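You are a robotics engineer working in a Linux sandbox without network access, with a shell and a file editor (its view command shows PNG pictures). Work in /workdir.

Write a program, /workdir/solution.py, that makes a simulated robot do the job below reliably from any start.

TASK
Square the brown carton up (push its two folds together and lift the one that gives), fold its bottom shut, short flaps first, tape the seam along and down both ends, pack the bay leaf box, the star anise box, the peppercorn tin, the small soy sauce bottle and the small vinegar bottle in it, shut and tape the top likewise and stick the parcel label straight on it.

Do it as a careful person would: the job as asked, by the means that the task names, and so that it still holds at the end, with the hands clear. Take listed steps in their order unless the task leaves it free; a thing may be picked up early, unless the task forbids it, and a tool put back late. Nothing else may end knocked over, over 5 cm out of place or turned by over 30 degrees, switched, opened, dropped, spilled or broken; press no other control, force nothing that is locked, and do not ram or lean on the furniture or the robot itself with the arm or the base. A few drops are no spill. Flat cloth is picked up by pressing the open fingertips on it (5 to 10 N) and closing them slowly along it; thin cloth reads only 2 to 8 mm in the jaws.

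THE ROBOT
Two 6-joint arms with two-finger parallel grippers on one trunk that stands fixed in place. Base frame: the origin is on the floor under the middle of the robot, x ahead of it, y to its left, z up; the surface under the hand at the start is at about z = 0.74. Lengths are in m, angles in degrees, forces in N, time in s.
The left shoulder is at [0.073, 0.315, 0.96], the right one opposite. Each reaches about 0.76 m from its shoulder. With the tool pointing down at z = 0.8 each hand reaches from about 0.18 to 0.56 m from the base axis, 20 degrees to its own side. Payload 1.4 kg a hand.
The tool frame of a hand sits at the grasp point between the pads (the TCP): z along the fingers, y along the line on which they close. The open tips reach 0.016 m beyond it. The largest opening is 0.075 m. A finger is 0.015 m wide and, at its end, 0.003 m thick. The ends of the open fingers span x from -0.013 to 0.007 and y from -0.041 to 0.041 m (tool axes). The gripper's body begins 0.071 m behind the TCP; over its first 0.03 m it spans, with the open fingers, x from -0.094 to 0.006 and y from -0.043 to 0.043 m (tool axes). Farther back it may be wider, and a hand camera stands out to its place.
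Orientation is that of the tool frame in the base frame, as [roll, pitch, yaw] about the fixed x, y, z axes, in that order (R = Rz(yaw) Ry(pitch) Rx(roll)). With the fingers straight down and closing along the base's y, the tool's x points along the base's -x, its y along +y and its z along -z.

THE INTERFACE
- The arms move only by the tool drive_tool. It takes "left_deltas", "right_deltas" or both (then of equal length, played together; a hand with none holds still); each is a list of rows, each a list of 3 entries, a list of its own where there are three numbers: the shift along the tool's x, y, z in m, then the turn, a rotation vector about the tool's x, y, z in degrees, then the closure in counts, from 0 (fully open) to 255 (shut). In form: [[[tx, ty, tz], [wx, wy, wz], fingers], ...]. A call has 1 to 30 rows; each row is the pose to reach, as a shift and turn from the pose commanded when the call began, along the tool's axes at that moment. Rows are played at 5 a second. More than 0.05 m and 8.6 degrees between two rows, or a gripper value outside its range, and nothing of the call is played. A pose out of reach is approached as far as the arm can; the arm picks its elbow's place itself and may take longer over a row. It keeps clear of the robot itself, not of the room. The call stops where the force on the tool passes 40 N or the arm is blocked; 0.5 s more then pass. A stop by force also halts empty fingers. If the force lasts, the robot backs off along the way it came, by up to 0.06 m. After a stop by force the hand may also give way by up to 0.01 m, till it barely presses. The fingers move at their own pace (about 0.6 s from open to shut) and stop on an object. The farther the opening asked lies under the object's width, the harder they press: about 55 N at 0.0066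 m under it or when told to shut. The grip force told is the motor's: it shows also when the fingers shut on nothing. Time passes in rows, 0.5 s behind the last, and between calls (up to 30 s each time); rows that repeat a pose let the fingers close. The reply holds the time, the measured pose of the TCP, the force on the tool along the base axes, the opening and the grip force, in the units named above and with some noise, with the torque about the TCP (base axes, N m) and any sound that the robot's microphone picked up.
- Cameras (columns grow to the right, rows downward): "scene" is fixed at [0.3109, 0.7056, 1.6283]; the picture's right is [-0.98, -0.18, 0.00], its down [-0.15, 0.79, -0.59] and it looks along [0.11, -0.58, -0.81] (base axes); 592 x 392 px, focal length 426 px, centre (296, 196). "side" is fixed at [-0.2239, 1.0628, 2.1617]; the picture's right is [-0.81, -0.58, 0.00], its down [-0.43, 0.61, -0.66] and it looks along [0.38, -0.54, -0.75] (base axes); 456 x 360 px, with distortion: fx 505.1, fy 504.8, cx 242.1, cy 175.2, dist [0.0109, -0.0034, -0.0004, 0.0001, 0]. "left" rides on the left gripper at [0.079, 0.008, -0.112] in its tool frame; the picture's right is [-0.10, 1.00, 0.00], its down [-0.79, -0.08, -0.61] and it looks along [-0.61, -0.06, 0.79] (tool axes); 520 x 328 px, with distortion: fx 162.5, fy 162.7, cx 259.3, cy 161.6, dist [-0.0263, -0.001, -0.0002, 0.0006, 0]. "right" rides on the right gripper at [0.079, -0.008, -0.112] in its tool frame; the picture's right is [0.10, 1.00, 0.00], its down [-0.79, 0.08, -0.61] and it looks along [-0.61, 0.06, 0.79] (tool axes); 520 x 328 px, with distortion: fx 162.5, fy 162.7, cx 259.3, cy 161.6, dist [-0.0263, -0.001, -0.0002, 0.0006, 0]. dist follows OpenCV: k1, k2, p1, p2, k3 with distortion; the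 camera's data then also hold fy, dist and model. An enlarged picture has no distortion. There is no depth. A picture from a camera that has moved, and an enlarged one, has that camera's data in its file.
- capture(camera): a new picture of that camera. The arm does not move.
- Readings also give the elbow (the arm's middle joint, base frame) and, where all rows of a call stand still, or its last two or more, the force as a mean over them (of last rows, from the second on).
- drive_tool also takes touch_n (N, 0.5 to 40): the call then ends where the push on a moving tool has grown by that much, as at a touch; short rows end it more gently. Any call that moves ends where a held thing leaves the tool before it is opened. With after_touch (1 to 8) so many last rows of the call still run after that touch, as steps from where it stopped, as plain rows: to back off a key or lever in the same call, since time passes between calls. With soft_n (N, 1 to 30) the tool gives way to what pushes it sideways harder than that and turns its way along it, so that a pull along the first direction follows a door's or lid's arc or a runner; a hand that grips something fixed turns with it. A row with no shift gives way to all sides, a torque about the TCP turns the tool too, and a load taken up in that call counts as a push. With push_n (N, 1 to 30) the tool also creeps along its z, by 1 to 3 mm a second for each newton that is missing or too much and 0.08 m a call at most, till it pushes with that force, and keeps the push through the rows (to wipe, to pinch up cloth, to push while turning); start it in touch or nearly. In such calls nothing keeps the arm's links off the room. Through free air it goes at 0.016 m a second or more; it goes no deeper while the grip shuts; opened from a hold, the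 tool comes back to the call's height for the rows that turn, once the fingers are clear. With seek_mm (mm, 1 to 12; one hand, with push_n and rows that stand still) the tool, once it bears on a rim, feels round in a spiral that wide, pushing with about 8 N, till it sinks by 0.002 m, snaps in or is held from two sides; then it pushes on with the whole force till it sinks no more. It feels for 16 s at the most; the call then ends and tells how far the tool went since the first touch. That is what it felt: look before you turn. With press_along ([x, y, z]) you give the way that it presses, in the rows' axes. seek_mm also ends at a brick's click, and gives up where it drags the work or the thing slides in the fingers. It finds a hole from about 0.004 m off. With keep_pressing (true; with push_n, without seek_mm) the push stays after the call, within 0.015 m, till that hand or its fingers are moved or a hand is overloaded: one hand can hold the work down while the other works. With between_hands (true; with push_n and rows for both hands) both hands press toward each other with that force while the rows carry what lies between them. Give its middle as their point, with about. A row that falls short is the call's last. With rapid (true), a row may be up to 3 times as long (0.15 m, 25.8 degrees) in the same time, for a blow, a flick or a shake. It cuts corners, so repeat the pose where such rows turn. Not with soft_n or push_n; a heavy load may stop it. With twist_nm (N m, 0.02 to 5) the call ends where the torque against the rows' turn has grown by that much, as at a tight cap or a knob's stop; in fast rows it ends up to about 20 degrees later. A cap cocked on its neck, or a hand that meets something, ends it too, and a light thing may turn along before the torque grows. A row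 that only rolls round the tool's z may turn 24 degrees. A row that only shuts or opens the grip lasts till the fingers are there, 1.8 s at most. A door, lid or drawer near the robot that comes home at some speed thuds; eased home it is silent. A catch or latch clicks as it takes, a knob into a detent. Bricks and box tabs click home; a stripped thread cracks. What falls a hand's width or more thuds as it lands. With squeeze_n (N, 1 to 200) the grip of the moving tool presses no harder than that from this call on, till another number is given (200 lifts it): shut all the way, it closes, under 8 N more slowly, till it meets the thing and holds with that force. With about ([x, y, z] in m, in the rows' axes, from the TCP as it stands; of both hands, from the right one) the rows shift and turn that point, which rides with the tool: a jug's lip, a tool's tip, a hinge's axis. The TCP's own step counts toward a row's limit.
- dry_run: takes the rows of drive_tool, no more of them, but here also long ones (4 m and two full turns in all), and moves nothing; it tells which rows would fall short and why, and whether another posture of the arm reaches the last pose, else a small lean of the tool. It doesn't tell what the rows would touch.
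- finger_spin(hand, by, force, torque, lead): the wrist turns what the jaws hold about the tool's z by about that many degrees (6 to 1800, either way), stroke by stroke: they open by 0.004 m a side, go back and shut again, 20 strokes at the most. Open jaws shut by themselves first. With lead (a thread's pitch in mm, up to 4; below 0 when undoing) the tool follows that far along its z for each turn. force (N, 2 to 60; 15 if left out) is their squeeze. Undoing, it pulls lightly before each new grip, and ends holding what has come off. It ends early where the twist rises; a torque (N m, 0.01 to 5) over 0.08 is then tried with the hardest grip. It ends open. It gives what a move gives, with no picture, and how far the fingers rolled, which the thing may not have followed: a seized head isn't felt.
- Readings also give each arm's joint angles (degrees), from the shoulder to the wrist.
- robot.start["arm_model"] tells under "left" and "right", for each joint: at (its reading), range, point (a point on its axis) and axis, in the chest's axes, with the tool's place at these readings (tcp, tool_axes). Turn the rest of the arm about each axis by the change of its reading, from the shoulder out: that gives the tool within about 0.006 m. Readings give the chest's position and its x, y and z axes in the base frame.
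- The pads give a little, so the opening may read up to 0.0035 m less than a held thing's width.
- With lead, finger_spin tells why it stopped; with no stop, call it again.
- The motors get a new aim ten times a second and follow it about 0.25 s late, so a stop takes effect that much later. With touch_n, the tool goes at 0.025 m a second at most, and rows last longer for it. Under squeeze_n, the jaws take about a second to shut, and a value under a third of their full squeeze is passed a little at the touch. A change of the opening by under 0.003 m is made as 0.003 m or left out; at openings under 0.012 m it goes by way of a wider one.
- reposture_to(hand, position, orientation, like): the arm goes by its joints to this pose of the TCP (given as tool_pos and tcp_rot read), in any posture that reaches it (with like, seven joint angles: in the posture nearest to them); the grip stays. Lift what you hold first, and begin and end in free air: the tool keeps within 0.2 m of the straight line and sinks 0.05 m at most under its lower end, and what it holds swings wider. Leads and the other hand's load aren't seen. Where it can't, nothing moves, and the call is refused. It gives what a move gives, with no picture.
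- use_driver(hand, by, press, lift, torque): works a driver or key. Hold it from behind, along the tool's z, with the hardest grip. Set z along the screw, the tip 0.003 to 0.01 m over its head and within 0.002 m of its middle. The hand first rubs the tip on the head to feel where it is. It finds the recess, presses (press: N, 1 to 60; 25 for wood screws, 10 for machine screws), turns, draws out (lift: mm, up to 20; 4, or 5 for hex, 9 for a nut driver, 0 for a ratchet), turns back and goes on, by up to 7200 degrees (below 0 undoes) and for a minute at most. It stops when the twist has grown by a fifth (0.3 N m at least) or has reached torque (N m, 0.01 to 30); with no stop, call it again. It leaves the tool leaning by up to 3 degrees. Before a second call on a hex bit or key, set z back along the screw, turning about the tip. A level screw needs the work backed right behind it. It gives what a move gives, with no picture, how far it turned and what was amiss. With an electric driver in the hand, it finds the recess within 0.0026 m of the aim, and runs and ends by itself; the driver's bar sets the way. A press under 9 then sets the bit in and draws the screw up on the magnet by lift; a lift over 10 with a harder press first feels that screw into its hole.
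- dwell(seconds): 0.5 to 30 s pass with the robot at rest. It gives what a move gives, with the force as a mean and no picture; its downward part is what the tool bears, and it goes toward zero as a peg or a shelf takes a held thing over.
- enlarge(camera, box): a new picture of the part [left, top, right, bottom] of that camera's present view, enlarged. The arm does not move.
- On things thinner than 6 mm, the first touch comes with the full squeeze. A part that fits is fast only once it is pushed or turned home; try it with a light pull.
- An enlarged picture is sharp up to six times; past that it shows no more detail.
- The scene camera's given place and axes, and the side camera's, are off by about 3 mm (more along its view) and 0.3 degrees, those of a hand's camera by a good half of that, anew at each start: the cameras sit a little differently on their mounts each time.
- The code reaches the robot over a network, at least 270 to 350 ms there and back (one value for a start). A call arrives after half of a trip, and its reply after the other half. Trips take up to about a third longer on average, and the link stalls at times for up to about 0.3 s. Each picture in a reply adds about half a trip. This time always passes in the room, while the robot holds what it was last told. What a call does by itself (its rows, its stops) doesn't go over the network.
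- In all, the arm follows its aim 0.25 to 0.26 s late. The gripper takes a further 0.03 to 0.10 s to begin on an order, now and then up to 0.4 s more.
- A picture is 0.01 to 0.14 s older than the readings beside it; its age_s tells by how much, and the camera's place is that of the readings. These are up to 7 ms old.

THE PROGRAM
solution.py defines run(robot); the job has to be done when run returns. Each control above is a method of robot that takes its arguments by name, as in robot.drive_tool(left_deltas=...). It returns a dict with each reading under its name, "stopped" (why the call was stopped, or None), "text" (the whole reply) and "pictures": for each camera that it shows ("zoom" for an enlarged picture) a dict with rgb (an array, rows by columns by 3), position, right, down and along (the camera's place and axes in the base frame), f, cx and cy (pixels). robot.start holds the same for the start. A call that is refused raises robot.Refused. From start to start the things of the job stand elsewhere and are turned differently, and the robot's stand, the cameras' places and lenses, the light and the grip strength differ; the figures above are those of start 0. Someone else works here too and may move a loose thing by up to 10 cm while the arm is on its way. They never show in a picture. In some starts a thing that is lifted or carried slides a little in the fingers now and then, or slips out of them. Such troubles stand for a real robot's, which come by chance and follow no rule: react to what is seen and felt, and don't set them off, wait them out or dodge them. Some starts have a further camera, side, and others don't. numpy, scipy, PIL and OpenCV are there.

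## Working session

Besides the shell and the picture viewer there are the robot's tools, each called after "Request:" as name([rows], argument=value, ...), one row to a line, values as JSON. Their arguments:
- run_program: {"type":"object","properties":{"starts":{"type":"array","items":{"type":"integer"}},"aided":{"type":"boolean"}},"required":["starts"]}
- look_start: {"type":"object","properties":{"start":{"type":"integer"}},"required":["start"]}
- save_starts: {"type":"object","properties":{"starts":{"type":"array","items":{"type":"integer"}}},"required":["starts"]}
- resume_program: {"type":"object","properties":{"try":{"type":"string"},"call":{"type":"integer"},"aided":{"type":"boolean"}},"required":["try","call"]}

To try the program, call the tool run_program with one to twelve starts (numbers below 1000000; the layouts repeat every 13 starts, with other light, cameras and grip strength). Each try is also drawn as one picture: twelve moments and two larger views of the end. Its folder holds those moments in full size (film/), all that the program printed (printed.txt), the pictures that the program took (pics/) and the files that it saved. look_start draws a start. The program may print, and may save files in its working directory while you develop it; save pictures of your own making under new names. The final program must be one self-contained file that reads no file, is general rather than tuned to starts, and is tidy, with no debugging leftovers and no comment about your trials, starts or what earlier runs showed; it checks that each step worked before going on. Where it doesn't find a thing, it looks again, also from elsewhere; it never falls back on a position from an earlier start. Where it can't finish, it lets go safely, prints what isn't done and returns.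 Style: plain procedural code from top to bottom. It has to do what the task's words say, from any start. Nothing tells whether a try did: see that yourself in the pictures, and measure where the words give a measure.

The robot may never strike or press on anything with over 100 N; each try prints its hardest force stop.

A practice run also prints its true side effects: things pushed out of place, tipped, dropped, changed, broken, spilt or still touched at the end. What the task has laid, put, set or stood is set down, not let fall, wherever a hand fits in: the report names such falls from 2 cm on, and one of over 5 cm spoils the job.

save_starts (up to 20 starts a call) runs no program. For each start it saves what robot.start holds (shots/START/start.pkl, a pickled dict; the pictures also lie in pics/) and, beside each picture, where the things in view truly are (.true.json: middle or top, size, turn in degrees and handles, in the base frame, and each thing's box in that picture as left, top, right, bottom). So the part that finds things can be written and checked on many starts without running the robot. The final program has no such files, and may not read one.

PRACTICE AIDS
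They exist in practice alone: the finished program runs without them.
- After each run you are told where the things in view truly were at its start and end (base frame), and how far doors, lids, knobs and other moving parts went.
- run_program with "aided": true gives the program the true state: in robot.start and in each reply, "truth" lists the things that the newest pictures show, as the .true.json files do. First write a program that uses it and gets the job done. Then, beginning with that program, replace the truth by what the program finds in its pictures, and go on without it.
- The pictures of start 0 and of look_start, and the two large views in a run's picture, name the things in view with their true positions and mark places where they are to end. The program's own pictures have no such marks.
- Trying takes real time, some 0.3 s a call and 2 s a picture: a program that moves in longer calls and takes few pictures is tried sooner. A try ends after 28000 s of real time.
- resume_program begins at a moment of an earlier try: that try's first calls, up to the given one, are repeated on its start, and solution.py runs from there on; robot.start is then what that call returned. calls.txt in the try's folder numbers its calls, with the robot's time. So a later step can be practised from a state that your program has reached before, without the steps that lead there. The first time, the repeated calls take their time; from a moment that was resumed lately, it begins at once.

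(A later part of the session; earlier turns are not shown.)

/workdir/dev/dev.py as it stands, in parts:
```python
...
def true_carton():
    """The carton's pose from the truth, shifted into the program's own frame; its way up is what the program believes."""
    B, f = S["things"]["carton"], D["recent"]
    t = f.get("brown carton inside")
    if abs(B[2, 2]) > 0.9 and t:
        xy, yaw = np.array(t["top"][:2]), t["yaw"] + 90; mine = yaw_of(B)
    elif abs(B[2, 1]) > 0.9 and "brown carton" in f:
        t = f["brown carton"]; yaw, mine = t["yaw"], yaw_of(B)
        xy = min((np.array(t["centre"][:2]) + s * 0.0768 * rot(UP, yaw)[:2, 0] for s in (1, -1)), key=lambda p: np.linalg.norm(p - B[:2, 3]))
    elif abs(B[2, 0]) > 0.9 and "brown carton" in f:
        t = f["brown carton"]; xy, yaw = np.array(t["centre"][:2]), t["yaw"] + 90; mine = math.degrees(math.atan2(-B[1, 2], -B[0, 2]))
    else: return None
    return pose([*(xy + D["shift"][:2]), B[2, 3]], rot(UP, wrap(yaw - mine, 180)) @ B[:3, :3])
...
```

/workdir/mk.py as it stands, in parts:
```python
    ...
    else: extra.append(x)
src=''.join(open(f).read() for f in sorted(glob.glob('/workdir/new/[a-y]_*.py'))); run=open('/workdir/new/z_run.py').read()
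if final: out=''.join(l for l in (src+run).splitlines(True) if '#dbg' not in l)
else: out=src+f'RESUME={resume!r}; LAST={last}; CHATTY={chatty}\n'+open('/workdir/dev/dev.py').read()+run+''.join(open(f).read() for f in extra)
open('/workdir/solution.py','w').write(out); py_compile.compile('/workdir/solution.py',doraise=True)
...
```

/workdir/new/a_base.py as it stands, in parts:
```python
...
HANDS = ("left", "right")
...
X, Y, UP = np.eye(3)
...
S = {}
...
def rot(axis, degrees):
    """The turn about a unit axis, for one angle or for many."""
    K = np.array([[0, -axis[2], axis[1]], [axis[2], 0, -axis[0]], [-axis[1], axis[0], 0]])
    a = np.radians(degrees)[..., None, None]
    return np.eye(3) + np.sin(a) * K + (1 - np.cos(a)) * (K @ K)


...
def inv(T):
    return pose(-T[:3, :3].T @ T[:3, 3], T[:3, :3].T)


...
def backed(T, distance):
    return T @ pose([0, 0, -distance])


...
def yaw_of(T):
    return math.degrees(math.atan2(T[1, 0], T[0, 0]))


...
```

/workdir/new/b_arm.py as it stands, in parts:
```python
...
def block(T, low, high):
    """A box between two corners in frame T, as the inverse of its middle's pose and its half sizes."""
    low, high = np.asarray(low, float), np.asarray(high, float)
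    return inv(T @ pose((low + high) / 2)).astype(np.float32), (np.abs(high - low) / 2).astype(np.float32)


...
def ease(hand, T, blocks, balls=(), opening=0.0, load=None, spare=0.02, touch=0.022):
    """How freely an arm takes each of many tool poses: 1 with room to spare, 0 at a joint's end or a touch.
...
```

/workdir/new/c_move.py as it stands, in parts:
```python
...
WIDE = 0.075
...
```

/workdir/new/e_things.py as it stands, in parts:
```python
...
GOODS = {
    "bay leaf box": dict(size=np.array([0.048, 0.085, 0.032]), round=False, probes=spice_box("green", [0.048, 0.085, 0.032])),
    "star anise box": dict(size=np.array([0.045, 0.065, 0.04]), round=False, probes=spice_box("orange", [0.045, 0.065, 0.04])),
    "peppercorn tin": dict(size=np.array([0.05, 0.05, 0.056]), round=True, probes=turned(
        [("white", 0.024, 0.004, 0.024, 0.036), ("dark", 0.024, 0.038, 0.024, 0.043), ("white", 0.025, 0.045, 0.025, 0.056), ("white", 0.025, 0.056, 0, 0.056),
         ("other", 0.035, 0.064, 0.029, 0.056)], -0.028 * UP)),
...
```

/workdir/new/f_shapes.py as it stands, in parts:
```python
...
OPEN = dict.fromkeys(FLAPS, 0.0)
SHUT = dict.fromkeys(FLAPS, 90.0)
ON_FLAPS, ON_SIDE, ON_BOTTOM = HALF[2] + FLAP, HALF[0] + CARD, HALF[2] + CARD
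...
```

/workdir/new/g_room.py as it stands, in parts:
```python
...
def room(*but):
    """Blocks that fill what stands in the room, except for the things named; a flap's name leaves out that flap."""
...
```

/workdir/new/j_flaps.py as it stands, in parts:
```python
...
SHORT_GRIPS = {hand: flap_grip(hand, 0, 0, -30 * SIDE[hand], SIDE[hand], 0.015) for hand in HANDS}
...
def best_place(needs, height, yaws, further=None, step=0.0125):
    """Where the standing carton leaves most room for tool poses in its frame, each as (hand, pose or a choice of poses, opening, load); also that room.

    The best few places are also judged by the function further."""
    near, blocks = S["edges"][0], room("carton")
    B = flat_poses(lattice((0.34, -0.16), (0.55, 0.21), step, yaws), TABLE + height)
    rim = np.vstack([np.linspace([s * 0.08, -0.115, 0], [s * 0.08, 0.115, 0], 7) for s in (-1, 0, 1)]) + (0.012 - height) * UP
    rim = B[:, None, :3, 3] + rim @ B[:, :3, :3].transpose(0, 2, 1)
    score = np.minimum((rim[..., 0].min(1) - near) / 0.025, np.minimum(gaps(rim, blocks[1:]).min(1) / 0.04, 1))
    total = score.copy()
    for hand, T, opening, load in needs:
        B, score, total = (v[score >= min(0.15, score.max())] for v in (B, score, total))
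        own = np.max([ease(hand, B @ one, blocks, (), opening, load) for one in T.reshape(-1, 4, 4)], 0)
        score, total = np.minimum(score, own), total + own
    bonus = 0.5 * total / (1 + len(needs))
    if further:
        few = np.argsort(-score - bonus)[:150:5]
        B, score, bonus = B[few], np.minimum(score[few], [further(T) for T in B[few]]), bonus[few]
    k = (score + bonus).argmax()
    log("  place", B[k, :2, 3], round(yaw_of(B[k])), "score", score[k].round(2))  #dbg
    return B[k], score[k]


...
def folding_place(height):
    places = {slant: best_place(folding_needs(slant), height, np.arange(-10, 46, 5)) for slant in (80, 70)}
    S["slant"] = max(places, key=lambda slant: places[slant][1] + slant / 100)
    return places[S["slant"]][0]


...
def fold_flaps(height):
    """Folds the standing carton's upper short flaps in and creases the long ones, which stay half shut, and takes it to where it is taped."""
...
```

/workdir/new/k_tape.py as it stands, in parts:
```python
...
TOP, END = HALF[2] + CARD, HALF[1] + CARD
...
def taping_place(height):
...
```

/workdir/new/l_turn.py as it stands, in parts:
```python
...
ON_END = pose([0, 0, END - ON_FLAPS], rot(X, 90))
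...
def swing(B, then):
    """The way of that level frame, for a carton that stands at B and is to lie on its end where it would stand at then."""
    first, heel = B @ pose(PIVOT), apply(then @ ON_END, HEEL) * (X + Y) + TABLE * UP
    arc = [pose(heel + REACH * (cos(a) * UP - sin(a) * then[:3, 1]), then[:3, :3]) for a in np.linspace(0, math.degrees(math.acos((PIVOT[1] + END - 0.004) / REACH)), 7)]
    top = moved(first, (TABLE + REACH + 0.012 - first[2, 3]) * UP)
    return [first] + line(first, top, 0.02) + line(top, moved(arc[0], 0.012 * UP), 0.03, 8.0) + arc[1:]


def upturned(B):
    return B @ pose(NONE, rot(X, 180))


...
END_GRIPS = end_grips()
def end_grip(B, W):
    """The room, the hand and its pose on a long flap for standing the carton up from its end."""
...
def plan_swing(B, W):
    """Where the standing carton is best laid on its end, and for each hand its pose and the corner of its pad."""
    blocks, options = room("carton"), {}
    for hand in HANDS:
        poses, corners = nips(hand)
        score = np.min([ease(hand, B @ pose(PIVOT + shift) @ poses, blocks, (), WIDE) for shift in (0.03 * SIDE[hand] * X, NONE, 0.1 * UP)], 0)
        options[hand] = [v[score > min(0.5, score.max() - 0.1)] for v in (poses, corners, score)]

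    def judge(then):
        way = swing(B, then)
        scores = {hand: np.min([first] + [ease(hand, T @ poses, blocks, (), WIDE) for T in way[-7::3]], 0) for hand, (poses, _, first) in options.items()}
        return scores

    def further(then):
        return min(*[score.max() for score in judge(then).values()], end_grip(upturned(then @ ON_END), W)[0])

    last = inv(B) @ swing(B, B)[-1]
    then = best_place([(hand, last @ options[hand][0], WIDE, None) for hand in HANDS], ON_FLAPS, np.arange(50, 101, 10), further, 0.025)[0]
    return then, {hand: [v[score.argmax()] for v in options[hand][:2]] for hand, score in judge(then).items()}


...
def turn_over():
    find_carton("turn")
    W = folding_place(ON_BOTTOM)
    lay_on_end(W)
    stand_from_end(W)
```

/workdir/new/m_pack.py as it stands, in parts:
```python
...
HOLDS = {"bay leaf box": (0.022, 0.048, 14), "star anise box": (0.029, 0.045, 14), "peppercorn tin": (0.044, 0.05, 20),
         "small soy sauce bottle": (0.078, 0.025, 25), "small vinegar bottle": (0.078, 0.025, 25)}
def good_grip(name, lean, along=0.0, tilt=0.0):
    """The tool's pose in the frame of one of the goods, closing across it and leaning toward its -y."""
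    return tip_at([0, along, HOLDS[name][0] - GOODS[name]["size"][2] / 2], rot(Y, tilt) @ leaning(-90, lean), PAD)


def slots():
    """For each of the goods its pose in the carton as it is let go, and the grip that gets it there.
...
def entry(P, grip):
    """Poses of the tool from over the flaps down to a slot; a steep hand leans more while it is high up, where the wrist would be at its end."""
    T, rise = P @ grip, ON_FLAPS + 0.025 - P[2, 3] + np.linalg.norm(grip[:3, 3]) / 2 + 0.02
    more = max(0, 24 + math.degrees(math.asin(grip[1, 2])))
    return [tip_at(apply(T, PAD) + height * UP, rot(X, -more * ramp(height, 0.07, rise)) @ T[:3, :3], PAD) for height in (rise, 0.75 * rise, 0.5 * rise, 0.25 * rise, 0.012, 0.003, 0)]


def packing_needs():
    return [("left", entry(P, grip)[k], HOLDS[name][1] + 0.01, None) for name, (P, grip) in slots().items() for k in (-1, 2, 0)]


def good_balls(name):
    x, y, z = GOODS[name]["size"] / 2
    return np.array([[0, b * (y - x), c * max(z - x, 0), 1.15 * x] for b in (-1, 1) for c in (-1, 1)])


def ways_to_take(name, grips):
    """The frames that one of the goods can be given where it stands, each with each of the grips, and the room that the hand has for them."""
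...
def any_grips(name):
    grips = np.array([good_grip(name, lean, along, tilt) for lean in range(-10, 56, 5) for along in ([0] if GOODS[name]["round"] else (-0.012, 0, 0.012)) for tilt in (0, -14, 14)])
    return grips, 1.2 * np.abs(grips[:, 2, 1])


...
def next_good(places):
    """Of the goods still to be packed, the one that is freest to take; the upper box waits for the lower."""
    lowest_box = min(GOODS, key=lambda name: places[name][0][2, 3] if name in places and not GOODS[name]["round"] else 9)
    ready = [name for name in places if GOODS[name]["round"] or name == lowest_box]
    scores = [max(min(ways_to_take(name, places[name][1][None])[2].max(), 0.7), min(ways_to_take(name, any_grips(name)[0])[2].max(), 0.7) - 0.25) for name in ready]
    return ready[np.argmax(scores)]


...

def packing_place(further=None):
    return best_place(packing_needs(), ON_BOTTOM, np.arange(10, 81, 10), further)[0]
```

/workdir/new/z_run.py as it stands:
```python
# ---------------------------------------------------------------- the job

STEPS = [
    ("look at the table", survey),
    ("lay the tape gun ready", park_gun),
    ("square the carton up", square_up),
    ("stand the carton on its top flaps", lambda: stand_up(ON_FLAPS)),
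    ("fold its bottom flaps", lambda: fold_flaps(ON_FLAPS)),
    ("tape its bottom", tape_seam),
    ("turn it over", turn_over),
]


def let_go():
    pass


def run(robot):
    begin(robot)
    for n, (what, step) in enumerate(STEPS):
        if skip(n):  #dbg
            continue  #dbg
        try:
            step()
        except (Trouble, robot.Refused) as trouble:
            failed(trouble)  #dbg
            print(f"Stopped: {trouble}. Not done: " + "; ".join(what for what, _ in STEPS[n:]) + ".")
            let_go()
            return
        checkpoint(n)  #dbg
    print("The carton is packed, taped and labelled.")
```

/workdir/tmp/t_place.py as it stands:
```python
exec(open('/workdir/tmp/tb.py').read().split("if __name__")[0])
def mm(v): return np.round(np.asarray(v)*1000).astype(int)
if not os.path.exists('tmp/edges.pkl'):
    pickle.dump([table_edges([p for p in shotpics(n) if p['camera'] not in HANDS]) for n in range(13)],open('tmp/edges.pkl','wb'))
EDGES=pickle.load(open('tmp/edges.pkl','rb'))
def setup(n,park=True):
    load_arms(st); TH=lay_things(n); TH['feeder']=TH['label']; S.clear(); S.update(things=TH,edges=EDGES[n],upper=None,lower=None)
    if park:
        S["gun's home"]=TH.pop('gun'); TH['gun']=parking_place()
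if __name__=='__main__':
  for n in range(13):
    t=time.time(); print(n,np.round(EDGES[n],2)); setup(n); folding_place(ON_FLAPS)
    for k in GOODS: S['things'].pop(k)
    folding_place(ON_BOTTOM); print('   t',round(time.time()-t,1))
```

```bash
cd /workdir; python - <<'EOF'
p='/workdir/new/m_pack.py'; s=open(p).read()
a=s.index('def packing_place')
s=s[:a]+'''def packing_place():
    """Where the open carton can be packed without being in the way of the goods, and both its short flaps can be gripped."""
    places, blocks = slots(), room("carton", *GOODS)
    takes = [frames @ grips for name in places if name in S["things"] for frames, grips, _ in [ways_to_take(name, np.array([good_grip(name, lean) for lean in (10, 25, 40)]))]]

    def further(B):
        return min([ease("left", T, blocks + [block(B, [-ON_SIDE, -END, -0.1], [ON_SIDE, END, ON_FLAPS])], (), WIDE, spare=0.03).max() for T in takes] + [1])

    needs = [("left", entry(P, grip)[k], HOLDS[name][1] + 0.01, None) for name, (P, grip) in places.items() for k in (-1, 2, 0)]
    needs += [(hand, T, 0.045, None) for hand in HANDS for T in (SHORT_GRIPS[hand], backed(SHORT_GRIPS[hand], 0.06))]
    return best_place(needs, ON_BOTTOM, np.arange(10, 81, 10), further)[0]
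'''
a=s.index('def packing_needs'); b=s.index('def good_balls')
s=s[:a]+s[b:]
open(p,'w').write(s)
p='/workdir/new/l_turn.py'; s=open(p).read()
s=s.replace('W = folding_place(ON_BOTTOM)','W = packing_place()').replace('np.arange(50, 101, 10), further, 0.025','np.arange(30, 131, 10), further, 0.025')
open(p,'w').write(s)
EOF
cat > tmp/t_pack.py <<'EOF'
exec(open('/workdir/tmp/t_place.py').read().split("if __name__=='__main__':\n  for")[0])
for n in range(13):
    LG=[]; log=lambda *a:LG.append(a)
    setup(n); S['upper']=dict(OPEN); S['lower']=dict(SHUT)
    B=packing_place(); sc=LG[-1][-1]; S['things']['carton']=B
    places,out=slots(),[]
    while places:
        name=next_good(places); P,g=places.pop(name)
        d=ways_to_take(name,g[None])[2].max(); a=ways_to_take(name,any_grips(name)[0])[2].max()
        S['things'].pop(name); e=ease('left',B@np.array(entry(P,g)),room(*GOODS),(),HOLDS[name][1]+0.009,touch=0.008).min()
        out.append(f"{name.split()[-2][:4]} {d:.1f}/{a:.1f}/{e:.1f}")
    print(n,mm(B[:2,3]),round(yaw_of(B)),round(sc,2),' | '.join(out))
EOF
time python tmp/t_pack.py
```

```text
0 [415 103] 30 0.65 pepp 1.0/1.0/0.5 | anis 0.5/1.0/0.4 | vine 0.2/1.0/0.7 | sauc -1.2/1.0/0.7 | leaf -1.2/1.0/0.4
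1 [415 153] 30 0.71 pepp 1.0/1.0/0.5 | anis 1.0/1.0/0.4 | vine -1.2/1.0/0.7 | leaf 0.7/1.0/0.4 | sauc -1.2/1.0/0.7
2 [428  78] 10 0.24 pepp 1.0/1.0/0.4 | vine 0.5/1.0/0.7 | anis 0.5/1.0/0.4 | leaf 0.7/1.0/0.4 | sauc -1.2/1.0/0.2
3 [390 140] 40 0.75 pepp 1.0/1.0/0.5 | anis 1.0/1.0/0.4 | vine -0.3/1.0/0.7 | leaf 0.7/1.0/0.4 | sauc -1.2/1.0/0.7
4 [378 165] 40 0.77 pepp 1.0/1.0/0.5 | anis 1.0/1.0/0.4 | vine -0.8/1.0/0.7 | leaf 0.7/1.0/0.4 | sauc -1.2/1.0/0.8
5 [365  78] 30 0.73 pepp 0.7/1.0/0.5 | vine 0.8/1.0/0.7 | anis 0.8/1.0/0.4 | leaf 0.7/0.9/0.4 | sauc 0.7/1.0/0.7
6 [340  28] 10 0.7 pepp 1.0/1.0/0.5 | vine 0.7/1.0/0.7 | anis 1.0/1.0/0.4 | leaf 0.7/1.0/0.4 | sauc -1.2/1.0/0.7
7 [378  90] 40 0.74 pepp 1.0/1.0/0.5 | sauc 0.7/1.0/0.7 | vine 0.7/1.0/0.7 | leaf -0.0/1.0/0.4 | anis 1.0/1.0/0.4
8 [378 165] 40 0.77 pepp 1.0/1.0/0.5 | sauc -0.4/1.0/0.7 | leaf 0.8/1.0/0.4 | vine -1.2/1.0/0.8 | anis 0.9/1.0/0.4
9 [428  65] 10 0.23 pepp 1.0/1.0/0.5 | anis 0.7/1.0/0.4 | vine -0.0/1.0/0.7 | leaf 0.7/1.0/0.4 | sauc -1.2/1.0/0.2
10 [365  65] 20 0.71 pepp 0.7/0.9/0.5 | vine 0.9/1.0/0.7 | anis 0.7/0.8/0.4 | sauc 0.8/1.0/0.7 | leaf 1.0/1.0/0.4
11 [415 153] 30 0.71 pepp 0.9/1.0/0.5 | sauc 0.8/1.0/0.7 | leaf 1.0/1.0/0.4 | vine 0.7/1.0/0.7 | anis 1.0/1.0/0.4
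12 [428 153] 30 0.69 pepp 1.0/1.0/0.5 | anis 1.0/1.0/0.4 | vine 0.6/1.0/0.7 | leaf 0.7/1.0/0.4 | sauc -1.2/1.0/0.7
real	0m15.405s
user	0m24.207s
sys	0m0.298s
```

```bash
cd /workdir; python - <<'EOF'
p='/workdir/new/j_flaps.py'; s=open(p).read()
s=s.replace('near, blocks = S["edges"][0], room("carton")\n    B = flat','near, blocks = S["edges"][0] - 0.04 * (height == ON_BOTTOM), room("carton")\n    B = flat')
open(p,'w').write(s)
p='/workdir/new/z_run.py'; s=open(p).read()
s=s.replace('''    ("turn it over", turn_over),
''','''    ("turn it over", turn_over),
    ("pack the goods", pack),
    ("fold its top flaps", lambda: fold_flaps(ON_BOTTOM)),
    ("tape its top", tape_seam),
''')
open(p,'w').write(s)
p='/workdir/dev/dev.py'; s=open(p).read()
s=s.replace('''    if abs(B[2, 2]) > 0.9 and t:
''','''    if abs(B[2, 2]) > 0.9 and not t and "brown carton" in f:
        t = f["brown carton"]; yaw, mine = t["yaw"] + 90, yaw_of(B)
        xy = min((np.array(t["centre"][:2]) + s * 0.0768 * rot(UP, yaw)[:2, 0] for s in (1, -1)), key=lambda p: np.linalg.norm(p - B[:2, 3]))
    elif abs(B[2, 2]) > 0.9 and t:
''')
open(p,'w').write(s)
EOF
cat > tmp/t_turn.py <<'EOF'
exec(open('/workdir/tmp/t_place.py').read().split("if __name__=='__main__':\n  for")[0])
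log=lambda *a:None
for n in range(13):
    t=time.time(); setup(n); folding_place(ON_FLAPS); B=taping_place(ON_FLAPS); S['things']['carton']=B; S['upper']=dict(SHUT); S['lower']=dict(OPEN)
    W=packing_place(); t1=time.time()
    then,grips=plan_swing(B,W); way=swing(B,then)
    sc=[min(ease(h,np.array(way)@T,room('carton'),(),WIDE)) for h,(T,c) in grips.items()]
    e=end_grip(upturned(then@ON_END),W)
    print(n,mm(B[:2,3]),round(yaw_of(B)),'then',mm(then[:2,3]),round(yaw_of(then)),np.round(sc,2),'| W',mm(W[:2,3]),round(yaw_of(W)),round(e[0],2),e[1],mm(e[2][:2,3]),e[2][1,2].round(2),'t',round(time.time()-t1))
EOF
python tmp/t_turn.py
```

```text
0 [ 490 -148] 45 then [ 465 -135] 70 [0.85 0.9 ] | W [378 153] 20 0.16 right [-77 -60] 0.64 t 1
1 [ 478 -135] 45 then [ 490 -135] 100 [0.84 0.81] | W [390 178] 40 0.66 right [-77  60] 0.64 t 1
2 [ 503 -110] 45 then [490  40] 100 [0.82 0.84] | W [415  78] 20 0.35 right [-77  20] 0.34 t 1
3 [465 -35] 45 then [440 -10] 80 [0.82 0.94] | W [353 128] 30 0.09 right [-77 -60] 0.64 t 1
4 [465 -10] 45 then [440 -60] 80 [0.76 0.89] | W [340 115] 30 0.15 right [-77 -60] 0.64 t 1
5 [ 465 -160] 45 then [ 440 -160] 70 [0.87 0.85] | W [340 103] 30 0.09 right [-77 -60] 0.64 t 1
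6 [ 465 -160] 45 then [440  65] 90 [0.84 0.85] | W [365  65] 40 -0.32 right [-77 -40] 0.64 t 1
7 [465 -10] 45 then [440  15] 80 [0.76 0.97] | W [340  78] 30 0.24 right [-77 -60] 0.64 t 1
8 [ 478 -135] 45 then [440 140] 90 [0.84 0.86] | W [340 140] 40 -0.57 right [-77 -40] 0.64 t 1
9 [ 503 -110] 50 then [ 490 -135] 60 [0.86 0.91] | W [415  65] 20 0.58 right [-77 -20] 0.64 t 1
10 [ 465 -160] 45 then [ 390 -160] 50 [0.87 0.98] | W [340  28] 30 0.59 right [77 60] 0.64 t 1
11 [490  65] 55 then [465  40] 110 [0.8  0.89] | W [390 178] 40 0.1 right [-77  60] 0.64 t 1
12 [ 465 -148] 45 then [465 -85] 110 [0.86 0.76] | W [390 178] 40 0.39 right [-77  60] 0.64 t 1
```

```bash
cd /workdir; python - <<'EOF'
p='/workdir/new/l_turn.py'; s=open(p).read()
a=s.index('    last = inv(B) @ swing(B, B)[-1]'); b=s.index('    return then, {hand:')
s=s[:a]+'''    needs, places = [(hand, inv(B) @ swing(B, B)[-1] @ options[hand][0], WIDE, None) for hand in HANDS], []
    for hand in HANDS:
        score = np.minimum(*[ease(hand, W @ T, blocks, (), 0.045) for T in (END_GRIPS, backed(END_GRIPS, 0.06))])
        ends = backed(upturned(ON_END) @ END_GRIPS[score > min(0.5, score.max() - 0.05)][::2], 0.06)
        places.append(best_place([(hand, ends, 0.045, None)] + needs, ON_FLAPS, np.arange(30, 131, 10), further, 0.025))
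    then = max(places, key=lambda place: place[1])[0]
'''+s[b:]
open(p,'w').write(s)
EOF
time python tmp/t_turn.py
```

```text
0 [ 490 -148] 45 then [515 115] 110 [0.85 0.8 ] | W [378 153] 20 0.47 left [-77  20] 0.17 t 1
1 [ 478 -135] 45 then [ 515 -135] 90 [0.84 0.81] | W [390 178] 40 0.66 right [-77  60] 0.64 t 1
2 [ 503 -110] 45 then [ 515 -135] 60 [0.75 0.94] | W [415  78] 20 0.51 right [-77 -20] 0.64 t 1
3 [465 -35] 45 then [440 -35] 80 [0.82 0.91] | W [353 128] 30 0.21 right [-77 -60] 0.64 t 1
4 [465 -10] 45 then [ 465 -110] 70 [0.76 0.89] | W [340 115] 30 0.41 right [-77 -60] 0.64 t 1
5 [ 465 -160] 45 then [440 -35] 80 [0.87 0.81] | W [340 103] 30 0.34 right [-77 -60] 0.64 t 1
6 [ 465 -160] 45 then [440  15] 130 [0.29 0.74] | W [365  65] 40 0.65 right [-77  60] 0.64 t 1
7 [465 -10] 45 then [465 -60] 70 [0.76 0.95] | W [340  78] 30 0.37 right [-77 -60] 0.64 t 1
8 [ 478 -135] 45 then [440  65] 130 [0.65 0.79] | W [340 140] 40 0.39 right [-77  60] 0.64 t 1
9 [ 503 -110] 50 then [ 490 -160] 60 [0.85 0.96] | W [415  65] 20 0.58 right [-77 -20] 0.64 t 1
10 [ 465 -160] 45 then [ 440 -160] 60 [0.87 0.9 ] | W [340  28] 30 0.35 right [77 60] 0.64 t 1
11 [490  65] 55 then [465 -85] 120 [0.75 0.75] | W [390 178] 40 0.49 right [-77  60] 0.64 t 1
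12 [ 465 -148] 45 then [465 -85] 120 [0.75 0.75] | W [390 178] 40 0.49 right [-77  60] 0.64 t 1
real	1m15.897s
user	1m30.865s
sys	0m0.871s
```

```bash
cd /workdir && ls new dev tmp | head -100 && wc -l new/*.py && cat mk.py last.sh
```

```text
dev:
dev.py
stub.py

new:
a_base.py
b_arm.py
c_move.py
d_see.py
e_things.py
f_shapes.py
g_room.py
h_gun.py
i_open.py
j_flaps.py
k_tape.py
l_turn.py
m_pack.py
z_run.py

tmp:
L.pkl
P0.pkl
P3.pkl
a.jpg
a.png
a.py
all.png
all.txt
b.png
ba.py
ba_064_start13.pkl
ba_064_start16.pkl
ba_064_start3.pkl
boards.pkl
cal.py
cal_out.pkl
col.py
des.py
ed.py
edges.pkl
ff.py
ff2.py
fit.py
fit2.py
fit3.py
l2.py
lay.py
lib.py
m0.jpg
nl.py
o.jpg
o2.py
o3.py
o4.py
orth.py
q.py
su.py
t1.py
t2.py
t3.py
t4.py
t5.py
t6.py
t7.py
t_goods.py
t_goods2.py
t_pack.py
t_pack2.py
t_place.py
t_slots.py
t_turn.py
tb.py
tb2.py
tb3.py
tcal.py
tf.py
tg.py
top.png
top.py
tp.py
tp2.py
tp3.py
tp4.py
tp5.py
v.jpg
v1.py
  115 new/a_base.py
  206 new/b_arm.py
  146 new/c_move.py
  220 new/d_see.py
  222 new/e_things.py
   62 new/f_shapes.py
   93 new/g_room.py
   65 new/h_gun.py
  150 new/i_open.py
  151 new/j_flaps.py
  114 new/k_tape.py
  134 new/l_turn.py
  157 new/m_pack.py
   34 new/z_run.py
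 1869 total
#!/usr/bin/env python3
"""mk.py [-r try ckpt] [-l last] [-q] [extra files]  |  mk.py final"""
import sys,glob,re,py_compile
a=sys.argv[1:]; resume=None; last=99; chatty=True; extra=[]
final=a==['final']
while a and not final:
    x=a.pop(0)
    if x=='-r': resume=(glob.glob('/workdir/runs/'+a.pop(0)+'*')[0].split('/')[-1],int(a.pop(0)))
    elif x=='-l': last=int(a.pop(0))
    elif x=='-q': chatty=False
    else: extra.append(x)
src=''.join(open(f).read() for f in sorted(glob.glob('/workdir/new/[a-y]_*.py'))); run=open('/workdir/new/z_run.py').read()
if final: out=''.join(l for l in (src+run).splitlines(True) if '#dbg' not in l)
else: out=src+f'RESUME={resume!r}; LAST={last}; CHATTY={chatty}\n'+open('/workdir/dev/dev.py').read()+run+''.join(open(f).read() for f in extra)
open('/workdir/solution.py','w').write(out); py_compile.compile('/workdir/solution.py',doraise=True)
if resume:
    t=re.search(rf'CHECK {resume[1]} .* t=([\d.]+)',open(f'/workdir/runs/{resume[0]}/log.txt').read()).group(1)
    print(resume[0],[l.strip() for l in open(f'/workdir/runs/{resume[0]}/calls.txt') if abs(float(l.split()[1])-float(t))<0.11])
#!/bin/bash
d=$(ls -d /workdir/runs/* | sort -V | tail -1); echo $d; cat $d/log.txt; rm -f /workdir/tmp/m?.jpg; cp $d/m*.jpg /workdir/tmp/ 2>/dev/null; tail -n 5 $d/printed.txt | cut -c1-300; date +%T
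```

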